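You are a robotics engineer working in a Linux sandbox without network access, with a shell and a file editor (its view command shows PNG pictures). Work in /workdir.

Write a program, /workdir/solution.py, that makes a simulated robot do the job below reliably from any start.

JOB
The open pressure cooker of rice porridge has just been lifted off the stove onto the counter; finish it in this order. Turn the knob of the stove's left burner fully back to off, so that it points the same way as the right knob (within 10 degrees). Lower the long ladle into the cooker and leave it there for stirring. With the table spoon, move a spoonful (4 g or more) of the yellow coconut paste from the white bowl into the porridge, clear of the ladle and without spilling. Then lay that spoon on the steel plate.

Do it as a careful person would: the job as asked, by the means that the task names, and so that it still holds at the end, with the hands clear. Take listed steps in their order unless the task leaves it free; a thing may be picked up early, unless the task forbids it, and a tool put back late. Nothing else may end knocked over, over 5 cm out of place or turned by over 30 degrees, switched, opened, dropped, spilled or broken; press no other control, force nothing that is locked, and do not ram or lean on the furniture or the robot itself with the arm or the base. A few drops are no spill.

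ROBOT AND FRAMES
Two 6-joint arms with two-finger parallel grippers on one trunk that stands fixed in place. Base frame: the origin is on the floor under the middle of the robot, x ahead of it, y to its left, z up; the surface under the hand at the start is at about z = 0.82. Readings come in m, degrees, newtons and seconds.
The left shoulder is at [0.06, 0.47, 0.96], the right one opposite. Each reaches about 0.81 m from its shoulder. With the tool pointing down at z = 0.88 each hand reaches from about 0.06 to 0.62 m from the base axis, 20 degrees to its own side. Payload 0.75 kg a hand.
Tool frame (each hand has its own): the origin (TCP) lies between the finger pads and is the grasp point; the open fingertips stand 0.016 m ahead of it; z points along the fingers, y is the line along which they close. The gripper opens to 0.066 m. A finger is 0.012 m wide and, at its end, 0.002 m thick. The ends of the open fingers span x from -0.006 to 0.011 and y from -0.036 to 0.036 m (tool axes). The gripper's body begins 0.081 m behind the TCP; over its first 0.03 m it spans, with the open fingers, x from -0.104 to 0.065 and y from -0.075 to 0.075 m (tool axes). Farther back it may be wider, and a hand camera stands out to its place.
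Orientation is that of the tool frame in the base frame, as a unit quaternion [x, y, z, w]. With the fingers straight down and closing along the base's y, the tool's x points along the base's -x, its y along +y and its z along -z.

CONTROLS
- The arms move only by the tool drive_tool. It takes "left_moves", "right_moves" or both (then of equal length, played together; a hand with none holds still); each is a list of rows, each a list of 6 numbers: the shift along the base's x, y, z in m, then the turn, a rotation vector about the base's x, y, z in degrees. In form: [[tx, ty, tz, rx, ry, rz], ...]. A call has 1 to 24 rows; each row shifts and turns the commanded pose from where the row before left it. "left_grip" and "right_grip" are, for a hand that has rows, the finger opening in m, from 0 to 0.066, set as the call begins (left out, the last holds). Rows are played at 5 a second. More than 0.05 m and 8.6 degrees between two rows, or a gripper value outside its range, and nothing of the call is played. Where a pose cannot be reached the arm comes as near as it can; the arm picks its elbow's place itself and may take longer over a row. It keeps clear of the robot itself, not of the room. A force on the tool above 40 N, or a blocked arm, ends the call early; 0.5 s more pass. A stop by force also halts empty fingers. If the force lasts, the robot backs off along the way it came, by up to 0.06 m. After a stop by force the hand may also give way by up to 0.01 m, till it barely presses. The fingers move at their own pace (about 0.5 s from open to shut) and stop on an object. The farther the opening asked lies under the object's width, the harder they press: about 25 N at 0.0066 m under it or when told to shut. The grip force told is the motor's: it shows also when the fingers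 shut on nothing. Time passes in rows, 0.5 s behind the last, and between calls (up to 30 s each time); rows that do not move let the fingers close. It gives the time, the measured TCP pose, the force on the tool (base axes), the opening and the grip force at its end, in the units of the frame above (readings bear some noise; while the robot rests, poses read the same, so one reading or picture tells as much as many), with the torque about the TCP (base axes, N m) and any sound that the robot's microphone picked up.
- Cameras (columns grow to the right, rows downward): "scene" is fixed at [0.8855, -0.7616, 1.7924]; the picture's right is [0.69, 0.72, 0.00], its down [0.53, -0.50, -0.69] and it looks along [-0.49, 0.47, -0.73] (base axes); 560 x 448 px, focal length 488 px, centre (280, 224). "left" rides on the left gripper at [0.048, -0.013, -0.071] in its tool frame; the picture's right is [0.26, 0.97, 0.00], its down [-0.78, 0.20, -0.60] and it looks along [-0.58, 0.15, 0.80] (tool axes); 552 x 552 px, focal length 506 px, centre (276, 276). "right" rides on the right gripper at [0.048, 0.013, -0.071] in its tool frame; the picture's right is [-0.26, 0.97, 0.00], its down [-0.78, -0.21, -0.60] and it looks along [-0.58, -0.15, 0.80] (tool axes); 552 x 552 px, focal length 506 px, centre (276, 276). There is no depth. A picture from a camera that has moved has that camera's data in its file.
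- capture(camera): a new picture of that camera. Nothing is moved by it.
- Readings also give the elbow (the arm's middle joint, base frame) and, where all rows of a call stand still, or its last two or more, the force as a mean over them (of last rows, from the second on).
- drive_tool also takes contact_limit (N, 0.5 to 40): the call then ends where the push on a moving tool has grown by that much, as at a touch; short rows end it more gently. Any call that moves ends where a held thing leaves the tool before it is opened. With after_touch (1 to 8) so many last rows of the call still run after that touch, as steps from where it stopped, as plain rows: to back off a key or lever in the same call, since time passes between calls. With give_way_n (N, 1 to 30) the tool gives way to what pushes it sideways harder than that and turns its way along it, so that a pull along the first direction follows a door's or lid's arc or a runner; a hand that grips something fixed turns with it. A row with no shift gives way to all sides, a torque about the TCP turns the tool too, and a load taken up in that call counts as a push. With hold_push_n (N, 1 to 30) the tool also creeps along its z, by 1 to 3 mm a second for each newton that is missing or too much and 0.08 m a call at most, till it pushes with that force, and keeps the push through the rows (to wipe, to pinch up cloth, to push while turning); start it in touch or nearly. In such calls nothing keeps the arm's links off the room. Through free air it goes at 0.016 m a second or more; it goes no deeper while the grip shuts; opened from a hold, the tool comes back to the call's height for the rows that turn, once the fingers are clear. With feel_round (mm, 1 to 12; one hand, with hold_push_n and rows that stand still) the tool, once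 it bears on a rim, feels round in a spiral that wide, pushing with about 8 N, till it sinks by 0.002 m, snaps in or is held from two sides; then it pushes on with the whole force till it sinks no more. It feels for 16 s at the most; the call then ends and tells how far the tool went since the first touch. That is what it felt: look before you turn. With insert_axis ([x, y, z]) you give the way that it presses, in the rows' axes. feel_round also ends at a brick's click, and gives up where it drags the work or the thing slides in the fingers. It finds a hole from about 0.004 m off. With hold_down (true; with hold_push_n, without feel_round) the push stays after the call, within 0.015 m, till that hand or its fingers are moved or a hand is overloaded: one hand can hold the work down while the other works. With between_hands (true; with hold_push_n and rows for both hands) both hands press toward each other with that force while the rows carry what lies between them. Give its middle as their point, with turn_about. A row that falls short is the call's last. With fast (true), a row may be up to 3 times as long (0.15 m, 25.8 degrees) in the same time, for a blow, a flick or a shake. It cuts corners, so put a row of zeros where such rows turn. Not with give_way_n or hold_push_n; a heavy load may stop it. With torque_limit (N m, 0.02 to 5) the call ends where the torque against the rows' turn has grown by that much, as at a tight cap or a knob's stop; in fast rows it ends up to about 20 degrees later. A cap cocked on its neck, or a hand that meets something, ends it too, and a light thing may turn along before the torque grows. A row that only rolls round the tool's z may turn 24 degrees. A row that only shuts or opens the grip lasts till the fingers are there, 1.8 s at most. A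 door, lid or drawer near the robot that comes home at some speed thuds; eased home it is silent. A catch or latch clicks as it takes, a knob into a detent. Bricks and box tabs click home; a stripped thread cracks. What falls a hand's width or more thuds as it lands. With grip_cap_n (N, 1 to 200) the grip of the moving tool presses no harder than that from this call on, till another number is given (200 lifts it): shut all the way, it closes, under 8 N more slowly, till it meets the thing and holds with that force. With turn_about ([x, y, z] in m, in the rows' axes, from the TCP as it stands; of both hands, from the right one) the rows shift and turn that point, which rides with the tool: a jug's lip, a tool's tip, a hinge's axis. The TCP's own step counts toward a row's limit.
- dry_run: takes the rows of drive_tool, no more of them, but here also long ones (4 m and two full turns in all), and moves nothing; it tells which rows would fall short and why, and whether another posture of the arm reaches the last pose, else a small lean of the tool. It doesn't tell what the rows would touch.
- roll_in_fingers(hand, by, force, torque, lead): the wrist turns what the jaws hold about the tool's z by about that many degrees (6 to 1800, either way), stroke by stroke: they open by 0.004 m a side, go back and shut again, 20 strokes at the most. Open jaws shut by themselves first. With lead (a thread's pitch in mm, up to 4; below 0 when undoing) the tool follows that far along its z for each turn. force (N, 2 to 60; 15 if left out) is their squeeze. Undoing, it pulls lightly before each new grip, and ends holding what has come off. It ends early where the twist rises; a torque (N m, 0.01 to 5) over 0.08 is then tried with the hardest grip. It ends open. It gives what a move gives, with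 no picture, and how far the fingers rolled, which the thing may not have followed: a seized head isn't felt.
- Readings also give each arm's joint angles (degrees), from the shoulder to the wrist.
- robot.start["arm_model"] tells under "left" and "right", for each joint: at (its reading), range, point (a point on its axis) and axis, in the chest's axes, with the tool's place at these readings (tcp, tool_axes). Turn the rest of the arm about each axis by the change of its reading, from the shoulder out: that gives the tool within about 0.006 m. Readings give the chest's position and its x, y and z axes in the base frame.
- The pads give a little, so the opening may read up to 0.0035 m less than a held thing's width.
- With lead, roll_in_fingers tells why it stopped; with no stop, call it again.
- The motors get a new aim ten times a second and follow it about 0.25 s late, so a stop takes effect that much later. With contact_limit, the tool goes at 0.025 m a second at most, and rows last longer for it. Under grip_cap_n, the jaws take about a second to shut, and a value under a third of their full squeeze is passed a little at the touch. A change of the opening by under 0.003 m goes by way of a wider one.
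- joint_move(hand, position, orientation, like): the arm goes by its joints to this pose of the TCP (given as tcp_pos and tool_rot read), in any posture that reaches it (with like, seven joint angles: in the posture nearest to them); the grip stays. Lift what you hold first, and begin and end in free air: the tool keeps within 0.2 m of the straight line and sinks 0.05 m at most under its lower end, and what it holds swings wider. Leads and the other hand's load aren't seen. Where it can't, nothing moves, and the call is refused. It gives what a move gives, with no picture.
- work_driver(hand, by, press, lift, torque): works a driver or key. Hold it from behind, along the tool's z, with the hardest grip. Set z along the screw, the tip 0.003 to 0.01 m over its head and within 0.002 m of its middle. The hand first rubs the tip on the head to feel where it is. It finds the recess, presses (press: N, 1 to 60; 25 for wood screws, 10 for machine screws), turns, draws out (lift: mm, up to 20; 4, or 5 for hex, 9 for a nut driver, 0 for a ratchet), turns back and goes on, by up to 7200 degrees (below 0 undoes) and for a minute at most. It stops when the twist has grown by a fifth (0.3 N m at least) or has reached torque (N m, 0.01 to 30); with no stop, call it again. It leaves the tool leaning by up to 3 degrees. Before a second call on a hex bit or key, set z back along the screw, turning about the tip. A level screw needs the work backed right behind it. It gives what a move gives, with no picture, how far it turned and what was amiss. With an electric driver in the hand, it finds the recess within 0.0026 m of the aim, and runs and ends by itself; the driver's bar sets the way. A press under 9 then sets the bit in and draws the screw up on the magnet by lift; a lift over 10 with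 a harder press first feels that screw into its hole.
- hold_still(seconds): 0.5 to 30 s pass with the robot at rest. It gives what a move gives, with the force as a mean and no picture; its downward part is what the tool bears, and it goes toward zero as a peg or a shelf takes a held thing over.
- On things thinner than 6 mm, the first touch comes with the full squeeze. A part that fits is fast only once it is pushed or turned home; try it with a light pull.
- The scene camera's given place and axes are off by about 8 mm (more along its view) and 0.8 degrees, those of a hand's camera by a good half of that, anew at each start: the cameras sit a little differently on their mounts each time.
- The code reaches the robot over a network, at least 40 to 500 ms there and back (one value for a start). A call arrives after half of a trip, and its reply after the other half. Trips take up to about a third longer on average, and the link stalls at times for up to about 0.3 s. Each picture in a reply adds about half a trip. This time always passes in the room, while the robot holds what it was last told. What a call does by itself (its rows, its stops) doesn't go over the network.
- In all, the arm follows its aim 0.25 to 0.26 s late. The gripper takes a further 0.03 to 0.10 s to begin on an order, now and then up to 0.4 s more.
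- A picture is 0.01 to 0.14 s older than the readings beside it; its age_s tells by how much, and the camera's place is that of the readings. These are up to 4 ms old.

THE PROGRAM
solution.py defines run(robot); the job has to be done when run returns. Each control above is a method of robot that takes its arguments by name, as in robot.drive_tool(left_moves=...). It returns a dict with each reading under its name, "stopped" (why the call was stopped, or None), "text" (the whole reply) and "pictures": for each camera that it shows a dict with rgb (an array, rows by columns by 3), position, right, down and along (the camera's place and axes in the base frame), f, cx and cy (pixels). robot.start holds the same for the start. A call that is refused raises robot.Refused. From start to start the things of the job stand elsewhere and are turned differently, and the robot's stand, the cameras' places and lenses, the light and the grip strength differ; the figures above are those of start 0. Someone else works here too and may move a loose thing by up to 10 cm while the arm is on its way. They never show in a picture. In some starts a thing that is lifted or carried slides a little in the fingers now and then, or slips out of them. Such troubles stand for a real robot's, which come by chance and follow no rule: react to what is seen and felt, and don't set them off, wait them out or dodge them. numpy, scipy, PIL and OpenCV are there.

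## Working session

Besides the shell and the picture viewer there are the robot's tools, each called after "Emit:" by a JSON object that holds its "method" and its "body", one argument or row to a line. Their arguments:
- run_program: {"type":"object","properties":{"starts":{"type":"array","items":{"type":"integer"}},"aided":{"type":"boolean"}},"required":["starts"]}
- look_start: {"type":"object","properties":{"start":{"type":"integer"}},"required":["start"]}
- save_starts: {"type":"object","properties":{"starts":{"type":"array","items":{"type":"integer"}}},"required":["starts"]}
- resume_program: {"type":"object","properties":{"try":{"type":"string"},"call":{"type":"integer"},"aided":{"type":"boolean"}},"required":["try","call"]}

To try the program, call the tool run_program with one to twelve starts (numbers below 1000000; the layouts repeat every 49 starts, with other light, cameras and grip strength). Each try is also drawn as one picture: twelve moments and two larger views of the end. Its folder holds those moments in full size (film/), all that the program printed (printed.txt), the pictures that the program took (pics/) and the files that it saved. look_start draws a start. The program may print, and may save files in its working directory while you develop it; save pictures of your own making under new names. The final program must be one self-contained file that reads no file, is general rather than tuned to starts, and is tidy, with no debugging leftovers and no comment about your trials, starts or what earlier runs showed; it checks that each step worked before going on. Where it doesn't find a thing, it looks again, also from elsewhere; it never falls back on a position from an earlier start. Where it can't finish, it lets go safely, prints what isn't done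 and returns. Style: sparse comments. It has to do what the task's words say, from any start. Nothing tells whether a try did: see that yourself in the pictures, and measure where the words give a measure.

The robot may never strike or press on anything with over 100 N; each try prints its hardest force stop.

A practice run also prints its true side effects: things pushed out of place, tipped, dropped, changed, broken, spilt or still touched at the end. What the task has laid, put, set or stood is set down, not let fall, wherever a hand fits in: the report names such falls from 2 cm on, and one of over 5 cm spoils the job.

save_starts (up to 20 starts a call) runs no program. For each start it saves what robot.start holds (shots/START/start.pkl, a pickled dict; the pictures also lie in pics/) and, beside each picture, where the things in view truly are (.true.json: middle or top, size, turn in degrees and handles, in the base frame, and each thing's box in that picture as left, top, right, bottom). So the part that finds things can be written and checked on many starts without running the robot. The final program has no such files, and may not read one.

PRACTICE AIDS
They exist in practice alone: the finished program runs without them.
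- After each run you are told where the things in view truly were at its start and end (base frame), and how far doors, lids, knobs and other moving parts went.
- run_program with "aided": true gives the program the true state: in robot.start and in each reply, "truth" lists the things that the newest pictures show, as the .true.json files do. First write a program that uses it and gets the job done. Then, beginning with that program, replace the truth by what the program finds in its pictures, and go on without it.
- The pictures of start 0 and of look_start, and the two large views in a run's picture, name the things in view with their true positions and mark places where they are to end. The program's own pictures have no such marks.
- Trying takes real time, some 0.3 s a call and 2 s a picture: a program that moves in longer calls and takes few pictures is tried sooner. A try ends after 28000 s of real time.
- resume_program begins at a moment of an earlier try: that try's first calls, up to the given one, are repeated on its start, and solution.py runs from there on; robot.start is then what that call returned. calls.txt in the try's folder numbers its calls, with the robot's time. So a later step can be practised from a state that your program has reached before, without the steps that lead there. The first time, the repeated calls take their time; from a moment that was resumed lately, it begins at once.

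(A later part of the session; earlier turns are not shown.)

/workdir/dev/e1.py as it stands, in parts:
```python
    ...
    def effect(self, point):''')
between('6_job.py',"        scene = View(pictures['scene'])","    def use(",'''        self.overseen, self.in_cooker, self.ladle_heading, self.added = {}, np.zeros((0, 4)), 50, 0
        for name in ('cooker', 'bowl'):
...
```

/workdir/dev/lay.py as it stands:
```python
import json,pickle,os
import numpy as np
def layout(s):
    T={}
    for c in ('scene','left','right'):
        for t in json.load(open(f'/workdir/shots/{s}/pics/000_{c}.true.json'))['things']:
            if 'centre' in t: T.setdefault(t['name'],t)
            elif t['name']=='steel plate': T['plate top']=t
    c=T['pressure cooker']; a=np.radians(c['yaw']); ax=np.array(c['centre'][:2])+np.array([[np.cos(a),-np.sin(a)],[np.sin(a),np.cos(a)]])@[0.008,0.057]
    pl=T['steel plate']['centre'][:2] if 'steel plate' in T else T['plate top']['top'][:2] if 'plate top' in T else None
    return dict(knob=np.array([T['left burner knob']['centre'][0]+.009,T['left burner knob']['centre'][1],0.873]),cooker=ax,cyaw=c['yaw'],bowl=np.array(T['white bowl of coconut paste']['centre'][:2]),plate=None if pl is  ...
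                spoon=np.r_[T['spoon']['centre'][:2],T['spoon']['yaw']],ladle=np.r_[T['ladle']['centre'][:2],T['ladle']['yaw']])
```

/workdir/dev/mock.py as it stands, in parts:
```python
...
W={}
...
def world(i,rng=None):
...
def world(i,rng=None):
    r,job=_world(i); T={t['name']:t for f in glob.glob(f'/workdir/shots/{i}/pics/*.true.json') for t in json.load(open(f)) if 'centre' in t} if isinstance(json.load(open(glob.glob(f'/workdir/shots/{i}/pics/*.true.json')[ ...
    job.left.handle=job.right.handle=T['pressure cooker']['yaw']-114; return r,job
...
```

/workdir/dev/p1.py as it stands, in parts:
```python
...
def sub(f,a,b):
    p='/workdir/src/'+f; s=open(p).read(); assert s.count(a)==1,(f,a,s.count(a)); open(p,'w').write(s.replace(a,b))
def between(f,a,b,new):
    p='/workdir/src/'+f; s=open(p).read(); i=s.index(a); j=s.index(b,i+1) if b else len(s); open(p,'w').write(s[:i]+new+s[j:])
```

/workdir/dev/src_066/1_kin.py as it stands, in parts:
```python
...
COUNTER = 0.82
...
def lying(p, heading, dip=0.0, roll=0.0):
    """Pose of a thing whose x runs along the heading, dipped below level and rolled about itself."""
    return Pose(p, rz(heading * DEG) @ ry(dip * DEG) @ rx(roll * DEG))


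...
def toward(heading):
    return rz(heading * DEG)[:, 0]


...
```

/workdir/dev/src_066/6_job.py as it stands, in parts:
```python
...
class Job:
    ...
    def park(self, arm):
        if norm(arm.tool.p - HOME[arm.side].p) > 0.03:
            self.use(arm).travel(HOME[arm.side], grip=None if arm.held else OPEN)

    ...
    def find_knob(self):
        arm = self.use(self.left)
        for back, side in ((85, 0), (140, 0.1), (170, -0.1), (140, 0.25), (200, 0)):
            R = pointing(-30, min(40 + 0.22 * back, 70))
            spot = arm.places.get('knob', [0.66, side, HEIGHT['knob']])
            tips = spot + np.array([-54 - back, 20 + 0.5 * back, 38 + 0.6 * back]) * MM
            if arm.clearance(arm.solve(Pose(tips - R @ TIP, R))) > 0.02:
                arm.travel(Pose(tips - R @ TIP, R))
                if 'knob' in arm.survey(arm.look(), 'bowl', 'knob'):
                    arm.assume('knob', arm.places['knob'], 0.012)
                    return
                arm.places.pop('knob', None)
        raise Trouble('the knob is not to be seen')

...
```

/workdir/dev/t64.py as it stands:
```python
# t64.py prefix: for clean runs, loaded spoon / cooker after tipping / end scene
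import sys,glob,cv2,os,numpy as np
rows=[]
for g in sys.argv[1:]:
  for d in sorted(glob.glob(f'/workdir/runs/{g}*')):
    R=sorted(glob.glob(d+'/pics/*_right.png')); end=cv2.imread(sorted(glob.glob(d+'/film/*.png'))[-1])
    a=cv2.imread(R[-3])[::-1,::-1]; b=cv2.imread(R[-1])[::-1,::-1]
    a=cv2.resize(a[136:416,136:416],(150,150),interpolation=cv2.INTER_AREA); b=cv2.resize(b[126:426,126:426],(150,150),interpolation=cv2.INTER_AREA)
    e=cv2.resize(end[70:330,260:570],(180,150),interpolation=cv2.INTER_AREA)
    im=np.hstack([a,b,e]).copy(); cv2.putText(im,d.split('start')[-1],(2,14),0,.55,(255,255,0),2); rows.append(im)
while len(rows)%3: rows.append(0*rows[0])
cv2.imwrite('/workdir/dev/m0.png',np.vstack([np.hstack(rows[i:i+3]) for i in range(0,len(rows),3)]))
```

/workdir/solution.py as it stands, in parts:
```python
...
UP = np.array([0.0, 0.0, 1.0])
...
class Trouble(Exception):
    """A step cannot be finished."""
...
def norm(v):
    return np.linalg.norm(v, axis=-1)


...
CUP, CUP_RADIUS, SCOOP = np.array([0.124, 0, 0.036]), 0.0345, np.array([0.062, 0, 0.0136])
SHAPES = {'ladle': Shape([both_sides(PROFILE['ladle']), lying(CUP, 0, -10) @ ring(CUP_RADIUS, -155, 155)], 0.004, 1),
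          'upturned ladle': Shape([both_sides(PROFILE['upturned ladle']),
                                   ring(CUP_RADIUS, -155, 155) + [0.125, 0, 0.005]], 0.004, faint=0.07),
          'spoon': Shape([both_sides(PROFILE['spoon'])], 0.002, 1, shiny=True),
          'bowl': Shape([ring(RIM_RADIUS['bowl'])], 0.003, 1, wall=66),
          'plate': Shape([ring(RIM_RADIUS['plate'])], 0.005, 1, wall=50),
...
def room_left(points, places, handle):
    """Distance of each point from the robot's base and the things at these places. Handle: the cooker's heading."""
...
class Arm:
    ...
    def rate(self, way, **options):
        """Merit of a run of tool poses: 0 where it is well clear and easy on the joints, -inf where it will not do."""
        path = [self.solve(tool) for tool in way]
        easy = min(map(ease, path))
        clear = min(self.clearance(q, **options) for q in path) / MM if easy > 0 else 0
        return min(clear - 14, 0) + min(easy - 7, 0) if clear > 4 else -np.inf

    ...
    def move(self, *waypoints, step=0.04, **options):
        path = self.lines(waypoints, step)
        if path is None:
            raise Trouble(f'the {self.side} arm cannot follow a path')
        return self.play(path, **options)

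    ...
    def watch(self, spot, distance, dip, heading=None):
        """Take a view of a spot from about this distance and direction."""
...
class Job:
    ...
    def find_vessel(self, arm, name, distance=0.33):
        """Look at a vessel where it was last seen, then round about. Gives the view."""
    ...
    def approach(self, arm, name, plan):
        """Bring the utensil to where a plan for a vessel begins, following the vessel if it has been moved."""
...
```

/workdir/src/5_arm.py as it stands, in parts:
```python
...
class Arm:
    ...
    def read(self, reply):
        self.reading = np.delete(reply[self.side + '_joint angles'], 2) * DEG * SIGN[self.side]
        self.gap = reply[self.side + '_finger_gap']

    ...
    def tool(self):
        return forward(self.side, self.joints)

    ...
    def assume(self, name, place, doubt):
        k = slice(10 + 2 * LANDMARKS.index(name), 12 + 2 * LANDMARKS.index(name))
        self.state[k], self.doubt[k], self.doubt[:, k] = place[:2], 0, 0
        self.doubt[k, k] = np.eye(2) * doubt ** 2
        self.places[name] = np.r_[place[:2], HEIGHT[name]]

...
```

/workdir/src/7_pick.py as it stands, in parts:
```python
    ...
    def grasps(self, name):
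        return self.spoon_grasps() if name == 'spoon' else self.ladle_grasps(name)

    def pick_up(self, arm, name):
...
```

```bash
cd /workdir; cat dev/load.py | head -20; cat > dev/t80.py <<'E'
exec(open('/workdir/dev/mock.py').read())
_lift=Job.lift
def lift(self,arm,above):
    _lift(self,arm,above); W['notes'].append(f'lift {((arm.tool.p-above.p)*1e3).round()[:2]}')
Job.lift=lift
for i in (16,5):
  for around,h,r0 in ((180,0,.05),(200,20,.045),(150,-30,.05),(120,-60,.048),(180,-50,.06),(90,-90,.05),(100,-40,.055),(180,0,.075)):
    r,job=world(i); b=W['places']['bowl']; job.left.assume('plate',W['places']['plate'],.005)
    tip=b[:2]+toward(around)[:2]*r0
    W['spoon']=lying(np.r_[tip-toward(h)[:2]*.0945,COUNTER],h)
    try:
        job.park(job.left); job.pick_up(job.left,'spoon'); print(i,around,h,'ok',W['notes'])
    except Trouble as e: print(i,around,h,'FAIL',e,W['notes'])
for i in (0,1,3,7,13,20,31,41,43):
    r,job=world(i); W['angle']=0
    for step in (job.turn_knob_off,job.put_ladle,job.add_paste,job.lay_spoon,job.withdraw): step()
    print(i,W['notes'])
E
timeout 500 python dev/t80.py
```

```text
import glob,sys,pickle,json,time
sys.path.insert(0,'/workdir/dev')
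exec(compile(''.join(open(_f).read() for _f in sorted(glob.glob('/workdir/src/[0-8]*.py'))),'all','exec'))
from lay import layout
np.set_printoptions(precision=1,suppress=True,linewidth=190)
def start(i): return pickle.load(open(f'/workdir/shots/{i}/start.pkl','rb'))
def joints(r,side): return np.radians(np.delete(r[side+'_joint angles'],2))*SIGN[side]
def canvas(v,g=0.7): return np.ascontiguousarray((255*(v.rgb/255.)**g).astype(np.uint8))
def draw(im,v,shape,pose,col=(0,255,0),r=1):
    uv,n,seen=v.trace(shape,pose)
    for p,s in zip(uv,seen):
        if abs(p).max()<3000: cv2.circle(im,tuple(np.int32(p+.5).tolist()),r,col if s else (255,0,0),-1)
def label(im,t): cv2.putText(im,str(t),(4,16),0,0.55,(0,255,255),2); return im
def sheet(ims,cols=4,size=480,out='/workdir/dev/m0.png'):
    ims=[cv2.resize(i,(size,int(size*ims[0].shape[0]/ims[0].shape[1])),interpolation=cv2.INTER_AREA if i.shape[1]>size else cv2.INTER_CUBIC) for i in ims]; ims+=[ims[0]*0]*(-len(ims)%cols)
    cv2.imwrite(out,np.vstack([np.hstack(ims[i:i+cols]) for i in range(0,len(ims),cols)])[...,::-1])
class Fake:
    def __init__(s,L): s.start=L[0][2]
def load(run):
    d=sorted(glob.glob(f'/workdir/runs/{run}*'),key=len)[0]; return pickle.load(open(d+'/log.pkl','rb'))
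16 180 0 ok ['lift [-20.   0.]']
16 200 20 ok ['lift [-30.   0.]']
16 150 -30 ok ['lift [-17.  10.]']
16 120 -60 ok ['lift [0. 0.]']
16 180 -50 ok ['lift [-10.  17.]']
16 90 -90 ok ['lift [26. 15.]']
16 100 -40 ok ['lift [-39.  22.]']
16 180 0 ok ['lift [0. 0.]']
5 180 0 ok ['lift [-20.  -0.]']
5 200 20 ok ['lift [-30.  -0.]']
5 150 -30 ok ['lift [-17.  10.]']
5 120 -60 ok ['lift [ 0. -0.]', 'out [-14. -33.]', 'rel spoon', 'lift [-0.  0.]']
5 180 -50 ok ['lift [-17.  10.]']
5 90 -90 ok ['lift [26. 15.]']
5 100 -40 ok ['lift [ 0. -0.]', 'out [ -8. -23.]', 'rel spoon', 'lift [ 0. -0.]']
5 180 0 ok ['lift [-0. -0.]']
0 ['lift [-0. -0.]', 'ladle h50 r0 hold -180 ease 22', 'rel ladle', 'lift [-0.  0.]', 'out [ 9. 29.]', 'rel spoon', 'lift [0. 0.]', 'rel spoon']
1 ['lift [ 0. -0.]', 'ladle h50 r-0 hold -180 ease 32', 'rel ladle', 'lift [0. 0.]', 'rel spoon']
3 ['lift [-0.  0.]', 'out [-28.  28.]', 'out [-28.  28.]', 'ladle h50 r0 hold -180 ease 29', 'rel ladle', 'lift [-0.  0.]', 'rel spoon']
7 ['lift [ 0. -0.]', 'out [-28.  28.]', 'out [-28.  28.]', 'ladle h50 r0 hold -180 ease 14', 'rel ladle', 'lift [-0. -0.]', 'rel spoon']
13 ['lift [ 0. -0.]', 'ladle h50 r-0 hold -180 ease 5', 'rel ladle', 'lift [ 0. -0.]', 'rel spoon', 'lift [ 0. -0.]', 'rel spoon']
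20 ['lift [ 0. -0.]', 'ladle h50 r0 hold -180 ease 13', 'rel ladle', 'lift [-0.  0.]', 'rel spoon']
31 ['lift [-0.  0.]', 'ladle h50 r-0 hold -180 ease 29', 'rel ladle', 'lift [ 0. -0.]', 'rel spoon', 'lift [ 0. -0.]', 'rel spoon']
41 ['lift [-0.  0.]', 'ladle h60 r-24 hold -167 ease 6', 'rel ladle', 'lift [ 0. -0.]', 'out [20.  0.]', 'out [20.  0.]', 'rel spoon']
43 ['lift [0. 0.]', 'ladle h50 r-0 hold 180 ease 28', 'rel ladle', 'lift [ 0. -0.]', 'out [33.  6.]', 'out [33.  6.]', 'rel spoon']
```

```bash
cd /workdir; cat > dev/e2.py <<'E'
exec(open('/workdir/dev/p1.py').read())
between('7_pick.py', '    def lift(', '    def grasps(', '''    def lift(self, arm, above):
        """Raise the hand; what it holds is first drawn out from under a vessel's rim."""
        def cost(shift):
            outline = arm.tool @ arm.in_hand @ SHAPES[arm.held].points + shift
            return 0.1 * norm(shift) - min(room_left(outline, arm.places, arm.handle).min(), 0.003)

        straight = [arm.tool + UP * 0.01, above]
        shifts = [toward(heading) * far for far in (0, 0.01, 0.02, 0.03, 0.045) for heading in range(0, 360, 30)]
        ways = ([tool + shift for tool in straight] for shift in (sorted(shifts, key=cost) if arm.held else ()))
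        arm.move(*next((way for way in ways if arm.rate(way, but='counter') > -np.inf), straight), step=0.015)

''')
E
python dev/e2.py; cat src/*.py > solution.py; awk 'length>120' solution.py | wc -l; timeout 500 python dev/t80.py
```

```text
0
16 180 0 ok ['lift [-20.   0.]']
16 200 20 ok ['lift [-30.   0.]']
16 150 -30 ok ['lift [-17.  10.]']
16 120 -60 ok ['lift [-39. -23.]']
16 180 -50 ok ['lift [-10.  17.]']
16 90 -90 ok ['lift [26. 15.]']
16 100 -40 ok ['lift [-26.  15.]']
16 180 0 ok ['lift [0. 0.]']
5 180 0 ok ['lift [-20.  -0.]']
5 200 20 ok ['lift [-30.  -0.]']
5 150 -30 ok ['lift [-17.  10.]']
5 120 -60 ok ['lift [ 0. -0.]', 'out [-14. -33.]', 'rel spoon', 'lift [-0.  0.]']
5 180 -50 ok ['lift [-17.  10.]']
5 90 -90 ok ['lift [-0. 20.]']
5 100 -40 ok ['lift [-39. -22.]', 'out [ -5. -18.]', 'rel spoon', 'lift [-0.  0.]']
5 180 0 ok ['lift [-0. -0.]']
0 ['lift [-0. -0.]', 'ladle h50 r0 hold -180 ease 22', 'rel ladle', 'lift [-0.  0.]', 'out [ 9. 29.]', 'rel spoon', 'lift [0. 0.]', 'rel spoon']
1 ['lift [ 0. -0.]', 'ladle h50 r-0 hold -180 ease 32', 'rel ladle', 'lift [0. 0.]', 'rel spoon']
3 ['lift [-0.  0.]', 'out [-28.  28.]', 'out [-28.  28.]', 'ladle h50 r0 hold -180 ease 29', 'rel ladle', 'lift [-0.  0.]', 'rel spoon']
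7 ['lift [ 0. -0.]', 'out [-28.  28.]', 'out [-28.  28.]', 'ladle h50 r0 hold -180 ease 14', 'rel ladle', 'lift [-0. -0.]', 'rel spoon']
13 ['lift [ 0. -0.]', 'ladle h50 r-0 hold -180 ease 5', 'rel ladle', 'lift [ 0. -0.]', 'rel spoon', 'lift [ 0. -0.]', 'rel spoon']
20 ['lift [ 0. -0.]', 'ladle h50 r0 hold -180 ease 13', 'rel ladle', 'lift [-0.  0.]', 'rel spoon']
31 ['lift [-0.  0.]', 'ladle h50 r-0 hold -180 ease 29', 'rel ladle', 'lift [ 0. -0.]', 'rel spoon', 'lift [ 0. -0.]', 'rel spoon']
41 ['lift [-0.  0.]', 'ladle h60 r-24 hold -167 ease 6', 'rel ladle', 'lift [ 0. -0.]', 'out [20.  0.]', 'out [20.  0.]', 'rel spoon']
43 ['lift [0. 0.]', 'ladle h50 r-0 hold 180 ease 28', 'rel ladle', 'lift [ 0. -0.]', 'out [33.  6.]', 'out [33.  6.]', 'rel spoon']
```

```bash
cd /workdir; cat > dev/e2.py <<'E'
exec(open('/workdir/dev/p1.py').read())
sub('6_job.py', "raise Trouble('the knob is not to be seen')", "raise Trouble('the knob is out of reach' if 'knob' in arm.places else 'the knob is not to be seen')")
E
python dev/e2.py; cat src/*.py > solution.py; awk 'length>120' solution.py | wc -l; python -m py_compile solution.py; cp solution.py dev/clean_071.py
```

```text
0
```

Emit:
{"method": "run_program", "body": {
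  "starts": [506,508,510,513,514,519,520,521,522,523,524,526]
}}

```text
start 506: the program ran to its end; ended at 145 s after 92 calls; force stops 1, the hardest at 40 N; side effects: none; picture: runs/071_start506/film.png
truly, at the start (base frame, m): left burner knob middle [0.666, 0.07, 0.873], turned to 90.0 degrees (shut 0.0, open 180.0); ladle middle [0.298, -0.347, 0.825], turned -89.0 degrees; pressure cooker middle [0.432, -0.127, 0.89], turned 0.0 degrees; spoon middle [0.289, 0.187, 0.829], turned 33.0 degrees; white bowl of coconut paste middle [0.47, 0.18, 0.85], turned -90.0 degrees; steel plate top [0.381, 0.44, 0.821], turned 168.0 degrees
truly, at the end (base frame, m): left burner knob middle [0.666, 0.07, 0.873], turned to -0.0 degrees (shut 0.0, open 180.0); ladle middle [0.399, -0.113, 0.929], turned -132.0 degrees; pressure cooker middle [0.432, -0.127, 0.89], turned 0.0 degrees; spoon middle [0.382, 0.442, 0.835], turned -71.0 degrees; white bowl of coconut paste middle [0.472, 0.177, 0.85], turned -89.0 degrees; steel plate top [0.381, 0.44, 0.821], turned 168.0 degrees; steel plate middle [0.381, 0.44, 0.83], turned 168.0 degrees; steel bowl middle [0.585, 0.56, 0.845], turned -90.0 degrees
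truly, parts that move: left burner knob turns from 0 (shut) to 180 (open) degrees: 90 at the start, -0 to 90 on the way, -0 at the end; lighter button slides from 0 (shut) to 14 (open) mm: -0 at the start, -0 to -0 on the way, -0 at the end; right burner knob turns from 0 (shut) to 180 (open) degrees: 0 at the start, 0 to 0 on the way, 0 at the end; right pot cupboard door turns from 0 (shut) to 108 (open) degrees: 0 at the start, 0 to 0 on the way, 0 at the end; left pot cupboard door turns from 0 (shut) to 108 (open) degrees: 0 at the start, 0 to 0 on the way, 0 at the end

start 508: the program ran to its end; ended at 124 s after 83 calls; force stops 0; side effects: none; picture: runs/071_start508/film.png
truly, at the start (base frame, m): left burner knob middle [0.666, 0.02, 0.873], turned to 90.0 degrees (shut 0.0, open 180.0); ladle middle [0.298, -0.397, 0.825], turned -89.0 degrees; pressure cooker middle [0.432, -0.177, 0.89], turned 0.0 degrees; spoon middle [0.257, 0.097, 0.829], turned -89.0 degrees; white bowl of coconut paste middle [0.47, 0.13, 0.85], turned -90.0 degrees; steel plate top [0.364, 0.369, 0.821], turned 27.0 degrees; steel plate middle [0.364, 0.369, 0.83], turned 27.0 degrees
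truly, at the end (base frame, m): left burner knob middle [0.666, 0.02, 0.873], turned to -0.0 degrees (shut 0.0, open 180.0); ladle middle [0.403, -0.161, 0.927], turned -132.0 degrees; pressure cooker middle [0.432, -0.177, 0.89], turned 0.0 degrees; spoon middle [0.364, 0.37, 0.837], turned -69.0 degrees; white bowl of coconut paste middle [0.473, 0.128, 0.85], turned -90.0 degrees; steel plate top [0.364, 0.369, 0.821], turned 27.0 degrees; steel plate middle [0.364, 0.369, 0.83], turned 27.0 degrees; steel bowl middle [0.585, 0.51, 0.845], turned -90.0 degrees
truly, parts that move: left burner knob turns from 0 (shut) to 180 (open) degrees: 90 at the start, -0 to 90 on the way, -0 at the end; lighter button slides from 0 (shut) to 14 (open) mm: -0 at the start, -0 to -0 on the way, -0 at the end; right burner knob turns from 0 (shut) to 180 (open) degrees: 0 at the start, 0 to 0 on the way, 0 at the end

start 510: the program ran to its end; ended at 132 s after 83 calls; force stops 0; side effects: none; picture: runs/071_start510/film.png
truly, at the start (base frame, m): left burner knob middle [0.666, 0.02, 0.873], turned to 90.0 degrees (shut 0.0, open 180.0); ladle middle [0.298, -0.397, 0.825], turned -89.0 degrees; pressure cooker middle [0.493, -0.219, 0.89], turned 5.0 degrees; spoon middle [0.267, 0.124, 0.829], turned -101.0 degrees; white bowl of coconut paste middle [0.488, 0.129, 0.85], turned -14.0 degrees; steel plate top [0.376, 0.38, 0.821], turned 165.0 degrees; steel plate middle [0.376, 0.38, 0.83], turned 165.0 degrees
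truly, at the end (base frame, m): left burner knob middle [0.666, 0.02, 0.873], turned to -0.0 degrees (shut 0.0, open 180.0); ladle middle [0.46, -0.206, 0.928], turned -131.0 degrees; pressure cooker middle [0.493, -0.219, 0.89], turned 5.0 degrees; spoon middle [0.377, 0.382, 0.837], turned -70.0 degrees; white bowl of coconut paste middle [0.492, 0.125, 0.85], turned -13.0 degrees; steel plate top [0.376, 0.38, 0.821], turned 165.0 degrees; steel plate middle [0.376, 0.38, 0.83], turned 165.0 degrees; steel bowl middle [0.585, 0.51, 0.845], turned -90.0 degrees
truly, parts that move: left burner knob turns from 0 (shut) to 180 (open) degrees: 90 at the start, -0 to 90 on the way, -0 at the end; lighter button slides from 0 (shut) to 14 (open) mm: -0 at the start, -0 to -0 on the way, -0 at the end; right burner knob turns from 0 (shut) to 180 (open) degrees: 0 at the start, 0 to 0 on the way, 0 at the end

start 513: the program ran to its end; ended at 144 s after 93 calls; force stops 0; side effects: none; picture: runs/071_start513/film.png
truly, at the start (base frame, m): left burner knob middle [0.666, 0.07, 0.873], turned to 90.0 degrees (shut 0.0, open 180.0); ladle middle [0.298, -0.347, 0.825], turned -89.0 degrees; pressure cooker middle [0.432, -0.127, 0.89], turned 0.0 degrees; spoon middle [0.294, 0.123, 0.829], turned 179.0 degrees; white bowl of coconut paste middle [0.47, 0.18, 0.85], turned -90.0 degrees; steel plate top [0.337, 0.452, 0.821], turned 151.0 degrees
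truly, at the end (base frame, m): left burner knob middle [0.666, 0.07, 0.873], turned to -0.0 degrees (shut 0.0, open 180.0); ladle middle [0.404, -0.113, 0.928], turned -131.0 degrees; pressure cooker middle [0.432, -0.127, 0.89], turned 0.0 degrees; spoon middle [0.338, 0.453, 0.837], turned -69.0 degrees; white bowl of coconut paste middle [0.474, 0.177, 0.85], turned -90.0 degrees; steel plate top [0.337, 0.452, 0.821], turned 151.0 degrees; steel plate middle [0.337, 0.452, 0.83], turned 151.0 degrees; steel bowl middle [0.585, 0.56, 0.845], turned -90.0 degrees
truly, parts that move: left burner knob turns from 0 (shut) to 180 (open) degrees: 90 at the start, -0 to 90 on the way, -0 at the end; lighter button slides from 0 (shut) to 14 (open) mm: -0 at the start, -0 to -0 on the way, -0 at the end; right burner knob turns from 0 (shut) to 180 (open) degrees: 0 at the start, 0 to 0 on the way, 0 at the end
Trying again: the left arm finds no clear way.

start 514: the program ran to its end; ended at 183 s after 103 calls; force stops 0; side effects: none; picture: runs/071_start514/film.png
truly, at the start (base frame, m): left burner knob middle [0.666, 0.02, 0.873], turned to 90.0 degrees (shut 0.0, open 180.0); ladle middle [0.252, -0.377, 0.825], turned -90.0 degrees; pressure cooker middle [0.46, -0.162, 0.89], turned -7.0 degrees; spoon middle [0.241, 0.127, 0.829], turned -91.0 degrees; white bowl of coconut paste middle [0.45, 0.159, 0.85], turned -98.0 degrees; steel plate top [0.333, 0.353, 0.821], turned -88.0 degrees; steel plate middle [0.333, 0.353, 0.83], turned -88.0 degrees
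truly, at the end (base frame, m): left burner knob middle [0.666, 0.02, 0.873], turned to -0.0 degrees (shut 0.0, open 180.0); ladle middle [0.436, -0.152, 0.929], turned -131.0 degrees; pressure cooker middle [0.46, -0.162, 0.89], turned -7.0 degrees; spoon middle [0.335, 0.355, 0.837], turned -70.0 degrees; white bowl of coconut paste middle [0.452, 0.157, 0.85], turned -99.0 degrees; steel plate top [0.333, 0.353, 0.821], turned -88.0 degrees; steel plate middle [0.333, 0.353, 0.83], turned -88.0 degrees; steel bowl middle [0.585, 0.51, 0.845], turned -90.0 degrees
truly, parts that move: left burner knob turns from 0 (shut) to 180 (open) degrees: 90 at the start, -0 to 90 on the way, -0 at the end; lighter button slides from 0 (shut) to 14 (open) mm: -0 at the start, -0 to -0 on the way, -0 at the end; right burner knob turns from 0 (shut) to 180 (open) degrees: 0 at the start, 0 to 0 on the way, 0 at the end

start 519: the program ran to its end; ended at 174 s after 97 calls; force stops 1, the hardest at 40 N; side effects: none; picture: runs/071_start519/film.png
truly, at the start (base frame, m): left burner knob middle [0.666, 0.02, 0.873], turned to 90.0 degrees (shut 0.0, open 180.0); ladle middle [0.249, -0.388, 0.825], turned -89.0 degrees; pressure cooker middle [0.432, -0.177, 0.89], turned 0.0 degrees; spoon middle [0.32, 0.11, 0.829], turned -60.0 degrees; white bowl of coconut paste middle [0.491, 0.109, 0.85], turned 73.0 degrees; steel plate top [0.32, 0.325, 0.821], turned 89.0 degrees; steel plate middle [0.32, 0.325, 0.83], turned 89.0 degrees
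truly, at the end (base frame, m): left burner knob middle [0.666, 0.02, 0.873], turned to -0.0 degrees (shut 0.0, open 180.0); ladle middle [0.405, -0.164, 0.928], turned -130.0 degrees; pressure cooker middle [0.432, -0.177, 0.89], turned 0.0 degrees; spoon middle [0.319, 0.326, 0.837], turned -69.0 degrees; white bowl of coconut paste middle [0.497, 0.105, 0.85], turned 72.0 degrees; steel plate top [0.32, 0.325, 0.821], turned 89.0 degrees; steel plate middle [0.32, 0.325, 0.83], turned 89.0 degrees; steel bowl middle [0.585, 0.51, 0.845], turned -90.0 degrees
truly, parts that move: left burner knob turns from 0 (shut) to 180 (open) degrees: 90 at the start, -0 to 90 on the way, -0 at the end; lighter button slides from 0 (shut) to 14 (open) mm: -0 at the start, -0 to -0 on the way, -0 at the end; right burner knob turns from 0 (shut) to 180 (open) degrees: 0 at the start, 0 to 0 on the way, 0 at the end

start 520: the program ran to its end; ended at 139 s after 85 calls; force stops 0; side effects: none; picture: runs/071_start520/film.png
truly, at the start (base frame, m): left burner knob middle [0.666, 0.02, 0.873], turned to 90.0 degrees (shut 0.0, open 180.0); ladle middle [0.298, -0.397, 0.825], turned -89.0 degrees; pressure cooker middle [0.432, -0.177, 0.89], turned 0.0 degrees; spoon middle [0.32, 0.11, 0.829], turned -60.0 degrees; white bowl of coconut paste middle [0.47, 0.13, 0.85], turned -90.0 degrees; steel plate top [0.352, 0.39, 0.821], turned -137.0 degrees; steel plate middle [0.352, 0.39, 0.83], turned -137.0 degrees
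truly, at the end (base frame, m): left burner knob middle [0.666, 0.02, 0.873], turned to -0.0 degrees (shut 0.0, open 180.0); ladle middle [0.402, -0.164, 0.929], turned -132.0 degrees; pressure cooker middle [0.432, -0.177, 0.89], turned 0.0 degrees; spoon middle [0.354, 0.39, 0.836], turned -72.0 degrees; white bowl of coconut paste middle [0.474, 0.127, 0.85], turned -90.0 degrees; steel plate top [0.352, 0.39, 0.821], turned -137.0 degrees; steel plate middle [0.352, 0.39, 0.83], turned -137.0 degrees; steel bowl middle [0.585, 0.51, 0.845], turned -90.0 degrees
truly, parts that move: left burner knob turns from 0 (shut) to 180 (open) degrees: 90 at the start, -0 to 90 on the way, -0 at the end; lighter button slides from 0 (shut) to 14 (open) mm: -0 at the start, -0 to -0 on the way, -0 at the end; right burner knob turns from 0 (shut) to 180 (open) degrees: 0 at the start, 0 to 0 on the way, 0 at the end

start 521: the program ran to its end; ended at 201 s after 112 calls; force stops 1, the hardest at 40 N; side effects: none; picture: runs/071_start521/film.png
truly, at the start (base frame, m): left burner knob middle [0.666, 0.02, 0.873], turned to 90.0 degrees (shut 0.0, open 180.0); ladle middle [0.29, -0.165, 0.825], turned 98.0 degrees; pressure cooker middle [0.503, -0.3, 0.89], turned 12.0 degrees; spoon middle [0.32, 0.11, 0.829], turned -60.0 degrees; white bowl of coconut paste middle [0.499, 0.059, 0.85], turned -134.0 degrees; steel plate top [0.366, 0.364, 0.821], turned -63.0 degrees; steel plate middle [0.366, 0.364, 0.83], turned -63.0 degrees
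truly, at the end (base frame, m): left burner knob middle [0.666, 0.019, 0.873], turned to -0.0 degrees (shut 0.0, open 180.0); ladle middle [0.466, -0.288, 0.927], turned -130.0 degrees; pressure cooker middle [0.503, -0.3, 0.89], turned 12.0 degrees; spoon middle [0.364, 0.372, 0.839], turned -69.0 degrees; white bowl of coconut paste middle [0.499, 0.059, 0.85], turned -134.0 degrees; steel plate top [0.366, 0.364, 0.821], turned -63.0 degrees; steel plate middle [0.366, 0.364, 0.83], turned -63.0 degrees; steel bowl middle [0.585, 0.51, 0.845], turned -90.0 degrees; right burner knob middle [0.666, -0.292, 0.873], turned to 0.0 degrees (shut 0.0, open 180.0)
truly, parts that move: left burner knob turns from 0 (shut) to 180 (open) degrees: 90 at the start, -0 to 90 on the way, -0 at the end; lighter button slides from 0 (shut) to 14 (open) mm: -0 at the start, -0 to -0 on the way, -0 at the end; right burner knob turns from 0 (shut) to 180 (open) degrees: 0 at the start, 0 to 0 on the way, 0 at the end

start 522: the program ran to its end; ended at 154 s after 88 calls; force stops 0; side effects: none; picture: runs/071_start522/film.png
truly, at the start (base frame, m): left burner knob middle [0.666, 0.02, 0.873], turned to 90.0 degrees (shut 0.0, open 180.0); ladle middle [0.298, -0.397, 0.825], turned -89.0 degrees; pressure cooker middle [0.432, -0.177, 0.89], turned 0.0 degrees; spoon middle [0.304, 0.126, 0.829], turned -141.0 degrees; white bowl of coconut paste middle [0.5, 0.149, 0.85], turned -168.0 degrees; steel plate top [0.346, 0.393, 0.821], turned 108.0 degrees; steel plate middle [0.346, 0.393, 0.83], turned 108.0 degrees
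truly, at the end (base frame, m): left burner knob middle [0.666, 0.02, 0.873], turned to -0.0 degrees (shut 0.0, open 180.0); ladle middle [0.402, -0.164, 0.929], turned -131.0 degrees; pressure cooker middle [0.432, -0.177, 0.89], turned 0.0 degrees; spoon middle [0.348, 0.393, 0.835], turned -70.0 degrees; white bowl of coconut paste middle [0.503, 0.147, 0.85], turned -168.0 degrees; steel plate top [0.346, 0.393, 0.821], turned 108.0 degrees; steel plate middle [0.346, 0.393, 0.83], turned 108.0 degrees; steel bowl middle [0.585, 0.51, 0.845], turned -90.0 degrees; right burner knob middle [0.666, -0.291, 0.873], turned to 0.0 degrees (shut 0.0, open 180.0)
truly, parts that move: left burner knob turns from 0 (shut) to 180 (open) degrees: 90 at the start, -0 to 90 on the way, -0 at the end; lighter button slides from 0 (shut) to 14 (open) mm: -0 at the start, -0 to -0 on the way, -0 at the end; right burner knob turns from 0 (shut) to 180 (open) degrees: 0 at the start, 0 to 0 on the way, 0 at the end

start 523: the program ran to its end; ended at 142 s after 82 calls; force stops 0; side effects: none; picture: runs/071_start523/film.png
truly, at the start (base frame, m): left burner knob middle [0.666, 0.02, 0.873], turned to 90.0 degrees (shut 0.0, open 180.0); ladle middle [0.298, -0.397, 0.825], turned -89.0 degrees; pressure cooker middle [0.432, -0.177, 0.89], turned 0.0 degrees; spoon middle [0.292, 0.118, 0.829], turned -43.0 degrees; white bowl of coconut paste middle [0.47, 0.13, 0.85], turned -90.0 degrees; steel plate top [0.365, 0.35, 0.821], turned 23.0 degrees; steel plate middle [0.365, 0.35, 0.83], turned 23.0 degrees
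truly, at the end (base frame, m): left burner knob middle [0.666, 0.02, 0.873], turned to -0.0 degrees (shut 0.0, open 180.0); ladle middle [0.4, -0.162, 0.929], turned -132.0 degrees; pressure cooker middle [0.432, -0.177, 0.89], turned 0.0 degrees; spoon middle [0.362, 0.349, 0.835], turned -69.0 degrees; white bowl of coconut paste middle [0.472, 0.128, 0.85], turned -90.0 degrees; steel plate top [0.365, 0.35, 0.821], turned 23.0 degrees; steel plate middle [0.365, 0.35, 0.83], turned 23.0 degrees; steel bowl middle [0.585, 0.51, 0.845], turned -90.0 degrees
truly, parts that move: left burner knob turns from 0 (shut) to 180 (open) degrees: 90 at the start, -0 to 90 on the way, -0 at the end; lighter button slides from 0 (shut) to 14 (open) mm: -0 at the start, -0 to -0 on the way, -0 at the end; right burner knob turns from 0 (shut) to 180 (open) degrees: 0 at the start, 0 to 0 on the way, 0 at the end; right pot cupboard door turns from 0 (shut) to 108 (open) degrees: 0 at the start, 0 to 0 on the way, 0 at the end; left pot cupboard door turns from 0 (shut) to 108 (open) degrees: 0 at the start, 0 to 0 on the way, 0 at the end

start 524: the program ran to its end; ended at 148 s after 86 calls; force stops 1, the hardest at 40 N; side effects: none; picture: runs/071_start524/film.png
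truly, at the start (base frame, m): left burner knob middle [0.666, 0.02, 0.873], turned to 90.0 degrees (shut 0.0, open 180.0); ladle middle [0.267, -0.421, 0.825], turned -91.0 degrees; pressure cooker middle [0.432, -0.177, 0.89], turned 0.0 degrees; spoon middle [0.244, 0.097, 0.829], turned -91.0 degrees; white bowl of coconut paste middle [0.488, 0.105, 0.85], turned 173.0 degrees; steel plate top [0.331, 0.378, 0.821], turned -116.0 degrees; steel plate middle [0.331, 0.378, 0.83], turned -116.0 degrees
truly, at the end (base frame, m): left burner knob middle [0.666, 0.02, 0.873], turned to -0.0 degrees (shut 0.0, open 180.0); ladle middle [0.404, -0.165, 0.928], turned -130.0 degrees; pressure cooker middle [0.432, -0.177, 0.89], turned 0.0 degrees; spoon middle [0.327, 0.385, 0.839], turned -69.0 degrees; white bowl of coconut paste middle [0.49, 0.103, 0.85], turned 173.0 degrees; steel plate top [0.331, 0.378, 0.821], turned -116.0 degrees; steel plate middle [0.331, 0.378, 0.83], turned -116.0 degrees; steel bowl middle [0.585, 0.51, 0.845], turned -90.0 degrees
truly, parts that move: left burner knob turns from 0 (shut) to 180 (open) degrees: 90 at the start, -0 to 90 on the way, -0 at the end; lighter button slides from 0 (shut) to 14 (open) mm: -0 at the start, -0 to -0 on the way, -0 at the end; right burner knob turns from 0 (shut) to 180 (open) degrees: 0 at the start, 0 to 0 on the way, 0 at the end

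start 526: the program ran to its end; ended at 185 s after 90 calls; force stops 1, the hardest at 40 N; side effects: none; picture: runs/071_start526/film.png
truly, at the start (base frame, m): left burner knob middle [0.666, 0.02, 0.873], turned to 90.0 degrees (shut 0.0, open 180.0); ladle middle [0.256, -0.26, 0.825], turned 91.0 degrees; pressure cooker middle [0.432, -0.177, 0.89], turned 0.0 degrees; spoon middle [0.297, 0.161, 0.829], turned -165.0 degrees; white bowl of coconut paste middle [0.484, 0.109, 0.85], turned -169.0 degrees; steel plate top [0.371, 0.408, 0.821], turned 164.0 degrees
truly, at the end (base frame, m): left burner knob middle [0.666, 0.019, 0.873], turned to -0.0 degrees (shut 0.0, open 180.0); ladle middle [0.4, -0.164, 0.929], turned -132.0 degrees; pressure cooker middle [0.432, -0.177, 0.89], turned 0.0 degrees; spoon middle [0.37, 0.409, 0.837], turned -70.0 degrees; white bowl of coconut paste middle [0.485, 0.108, 0.85], turned -169.0 degrees; steel plate top [0.371, 0.408, 0.821], turned 164.0 degrees; steel plate middle [0.371, 0.408, 0.83], turned 164.0 degrees; steel bowl middle [0.585, 0.51, 0.845], turned -90.0 degrees
truly, parts that move: left burner knob turns from 0 (shut) to 180 (open) degrees: 90 at the start, -0 to 90 on the way, -0 at the end; lighter button slides from 0 (shut) to 14 (open) mm: -0 at the start, -0 to -0 on the way, -0 at the end; right burner knob turns from 0 (shut) to 180 (open) degrees: 0 at the start, 0 to 0 on the way, 0 at the end
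```

```bash
cd /workdir; python dev/t64.py 071; awk '{print $1,$2,$4}' runs/071_start513/calls.txt | tr '\n' ';'; echo; ls runs/071_start513/pics | grep png | tr '\n' ' '
```

```text
1 2.5 drive_tool;2 4.8 drive_tool;3 7.2 drive_tool;4 7.3 capture;5 9.2 drive_tool;6 9.2 capture;7 14.6 drive_tool;8 15.4 drive_tool;9 15.4 capture;10 17.0 drive_tool;11 19.4 drive_tool;12 19.4 capture;13 21.3 drive_tool;14 21.3 capture;15 24.3 drive_tool;16 24.3 capture;17 28.5 drive_tool;18 28.5 capture;19 31.8 drive_tool;20 33.2 drive_tool;21 33.2 capture;22 34.4 drive_tool;23 35.9 drive_tool;24 37.3 drive_tool;25 38.6 drive_tool;26 43.8 drive_tool;27 43.9 capture;28 44.0 capture;29 46.0 drive_tool;30 47.9 drive_tool;31 49.3 drive_tool;32 51.0 drive_tool;33 53.6 drive_tool;34 55.4 drive_tool;35 55.5 capture;36 58.0 drive_tool;37 58.0 capture;38 58.2 capture;39 59.9 drive_tool;40 60.0 capture;41 60.1 capture;42 62.2 drive_tool;43 62.2 capture;44 66.8 drive_tool;45 66.8 capture;46 69.0 drive_tool;47 70.4 drive_tool;48 70.4 capture;49 71.7 drive_tool;50 74.7 drive_tool;51 74.7 capture;52 79.2 drive_tool;53 79.4 capture;54 81.5 drive_tool;55 82.9 drive_tool;56 82.9 capture;57 84.1 drive_tool;58 85.8 drive_tool;59 87.1 drive_tool;60 88.5 drive_tool;61 93.3 drive_tool;62 93.4 capture;63 93.5 capture;64 95.6 drive_tool;65 96.4 drive_tool;66 101.8 drive_tool;67 106.1 drive_tool;68 107.1 drive_tool;69 107.1 capture;70 110.2 drive_tool;71 110.2 capture;72 112.7 drive_tool;73 112.7 capture;74 114.6 drive_tool;75 114.7 capture;76 114.8 capture;77 120.5 drive_tool;78 121.9 drive_tool;79 126.8 drive_tool;80 127.6 drive_tool;81 127.7 capture;82 130.8 drive_tool;83 130.8 capture;84 130.9 capture;85 132.2 drive_tool;86 133.6 drive_tool;87 134.9 drive_tool;88 136.3 drive_tool;89 138.0 drive_tool;90 140.2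 drive_tool;91 140.2 capture;92 141.9 drive_tool;93 143.7 drive_tool;
000_left.png 000_right.png 000_scene.png 005_left.png 007_left.png 011_left.png 014_scene.png 016_right.png 018_right.png 021_right.png 024_right.png 032_scene.png 033_right.png 042_left.png 044_left.png 045_scene.png 047_left.png 048_scene.png 050_left.png 053_left.png 056_left.png 060_left.png 062_left.png 066_left.png 074_scene.png 075_left.png 082_left.png 085_right.png 087_right.png 089_scene.png 090_left.png 096_right.png 099_scene.png 100_left.png 108_left.png 
```

View /workdir/dev/m0.png

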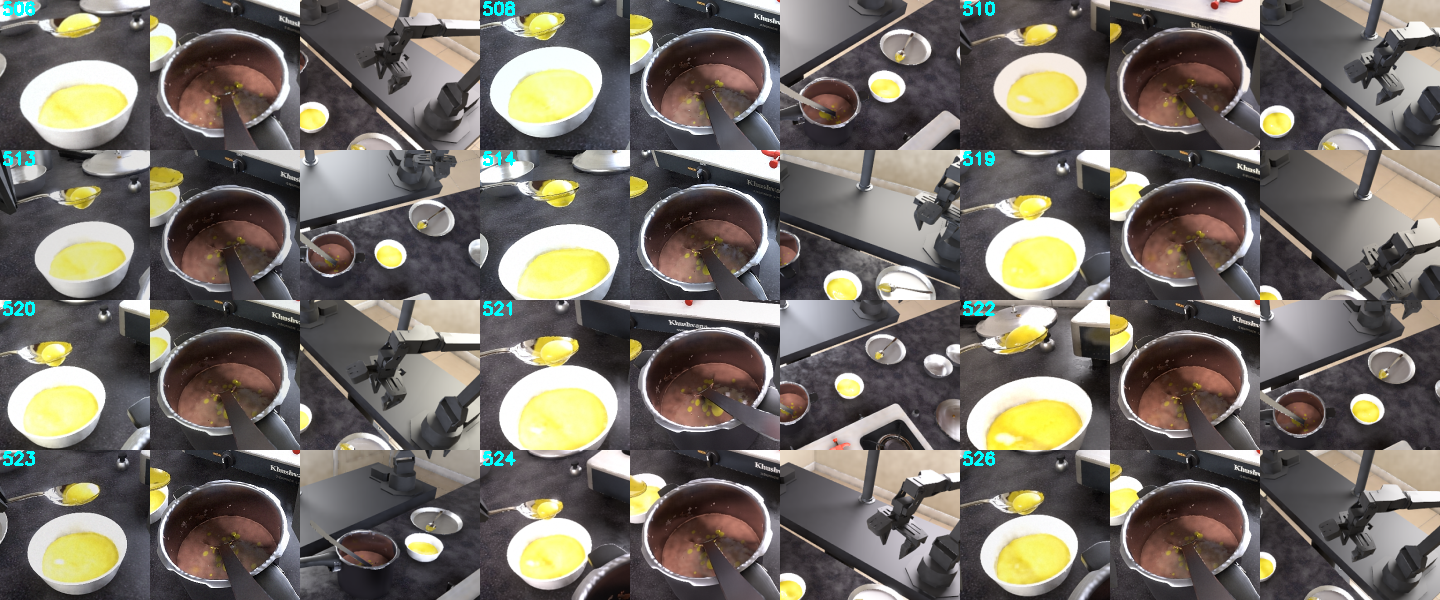

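View /workdir/runs/071_start513/film.png

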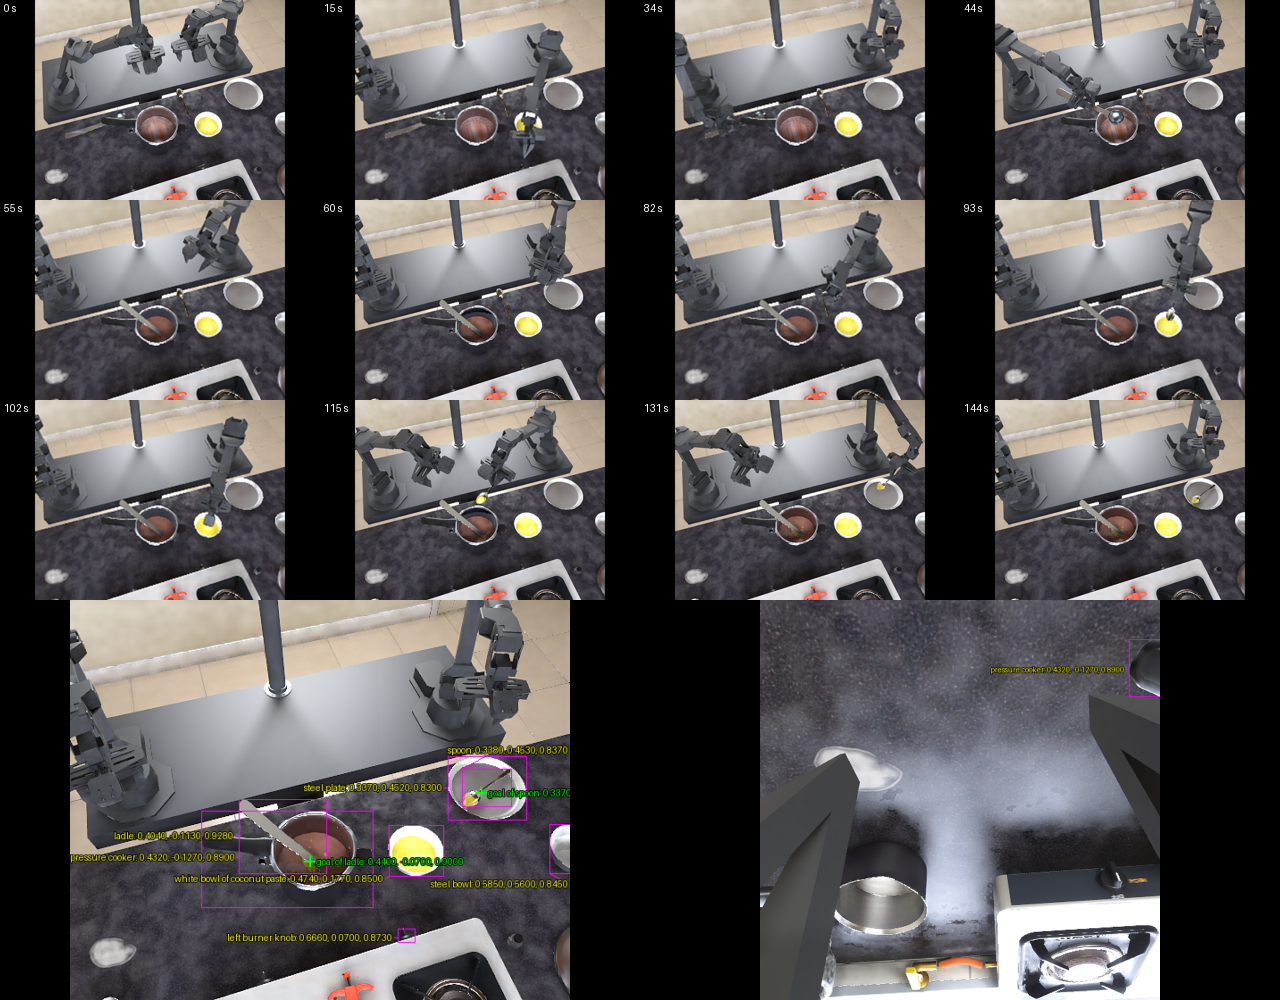

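```bash
cd /workdir; python - <<'E'
import cv2,glob,numpy as np
ims=[]
for s in ('071_start508','071_start521','071_start510','069_start139'):
    R=sorted(glob.glob(f'/workdir/runs/{s}/pics/*_right.png'))
    for f in R[-2:]:
        im=cv2.imread(f)[::-1,::-1][166:406,156:396]
        im=cv2.resize(im,(400,400),interpolation=cv2.INTER_CUBIC).copy(); cv2.putText(im,s[-3:]+f.split('/')[-1],(2,14),0,.55,(255,255,0),2); ims.append(im)
cv2.imwrite('/workdir/dev/m1.png',np.vstack([np.hstack(ims[i:i+4]) for i in range(0,8,4)]))
E
```

```text
(no output)
```

View /workdir/dev/m1.png

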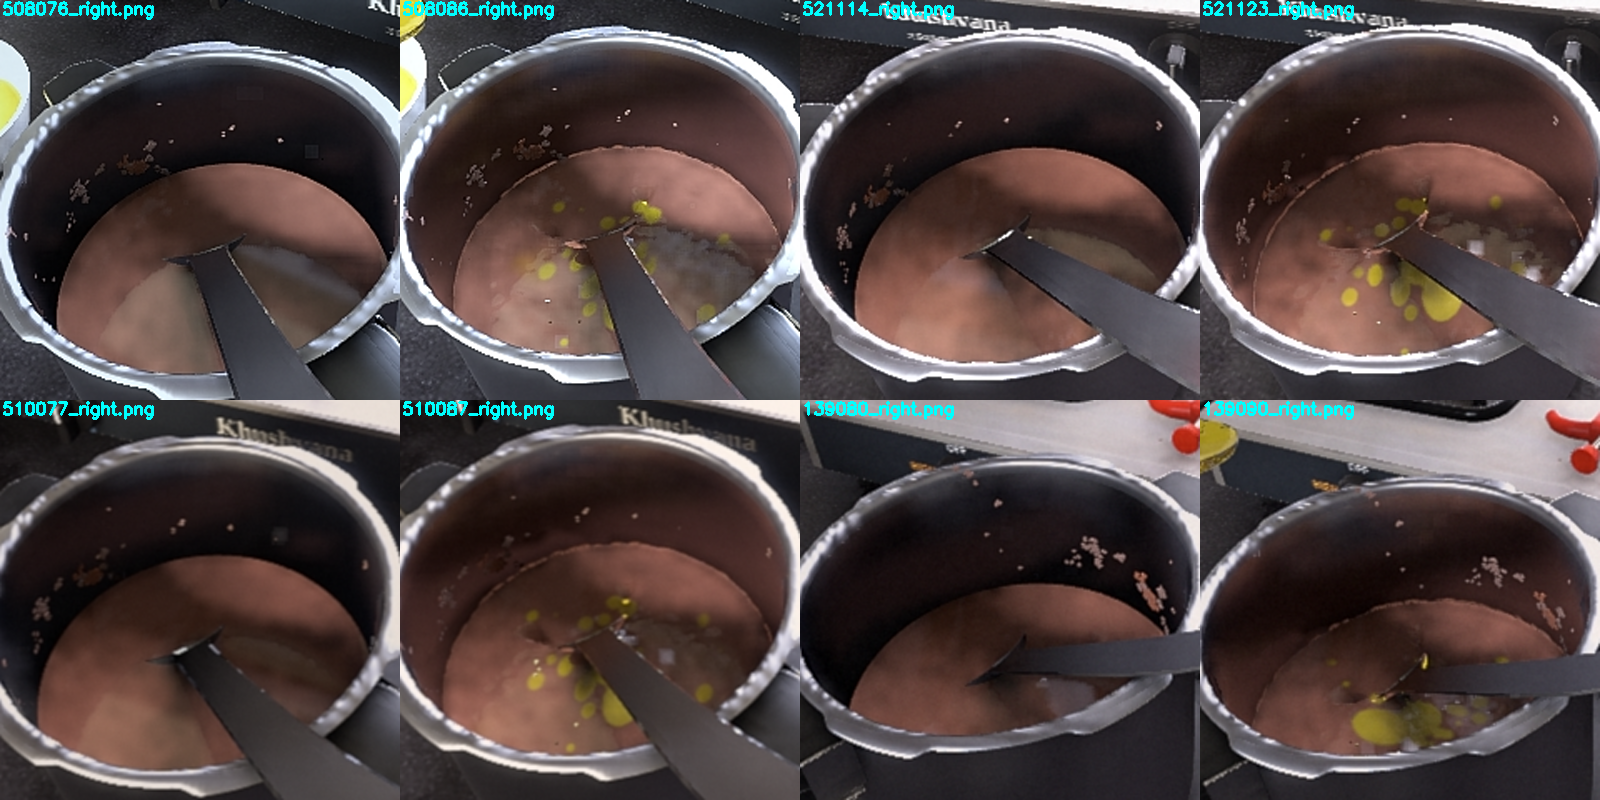

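```bash
cd /workdir; cat dev/mk.sh; cat src/*.py > solution.py; cat >> solution.py <<'E'


def _tip(self):
    arm = self.left
    self.find_vessel(self.right, 'cooker', 0.38)
    way = self.approach(arm, 'cooker', self.tipping_way)
    c = arm.places['cooker']
    print('ladle heading', self.ladle_heading, [((w @ arm.in_hand @ SCOOP - c) * 1e3).round() for w in way], [round((w @ arm.in_hand).roll) for w in way])
    self.right.watch(self.right.places['cooker'] - UP * 0.02, 0.33, 62)
    for w in way[1:]:
        arm.move(w, step=0.02)
        self.robot.capture(camera='right')
    for _ in range(3):
        self.robot.hold_still(seconds=0.5)
        self.robot.capture(camera='right')
    raise SystemExit


Job.tip = _tip
_run = run


def run(robot):
    try:
        _run(robot)
    except SystemExit:
        pass
E
```

```text
#!/bin/sh
cd /workdir; cat src/[0-8]*.py dev/dbg.py dev/$1.py > solution.py; python3 -m py_compile solution.py
```

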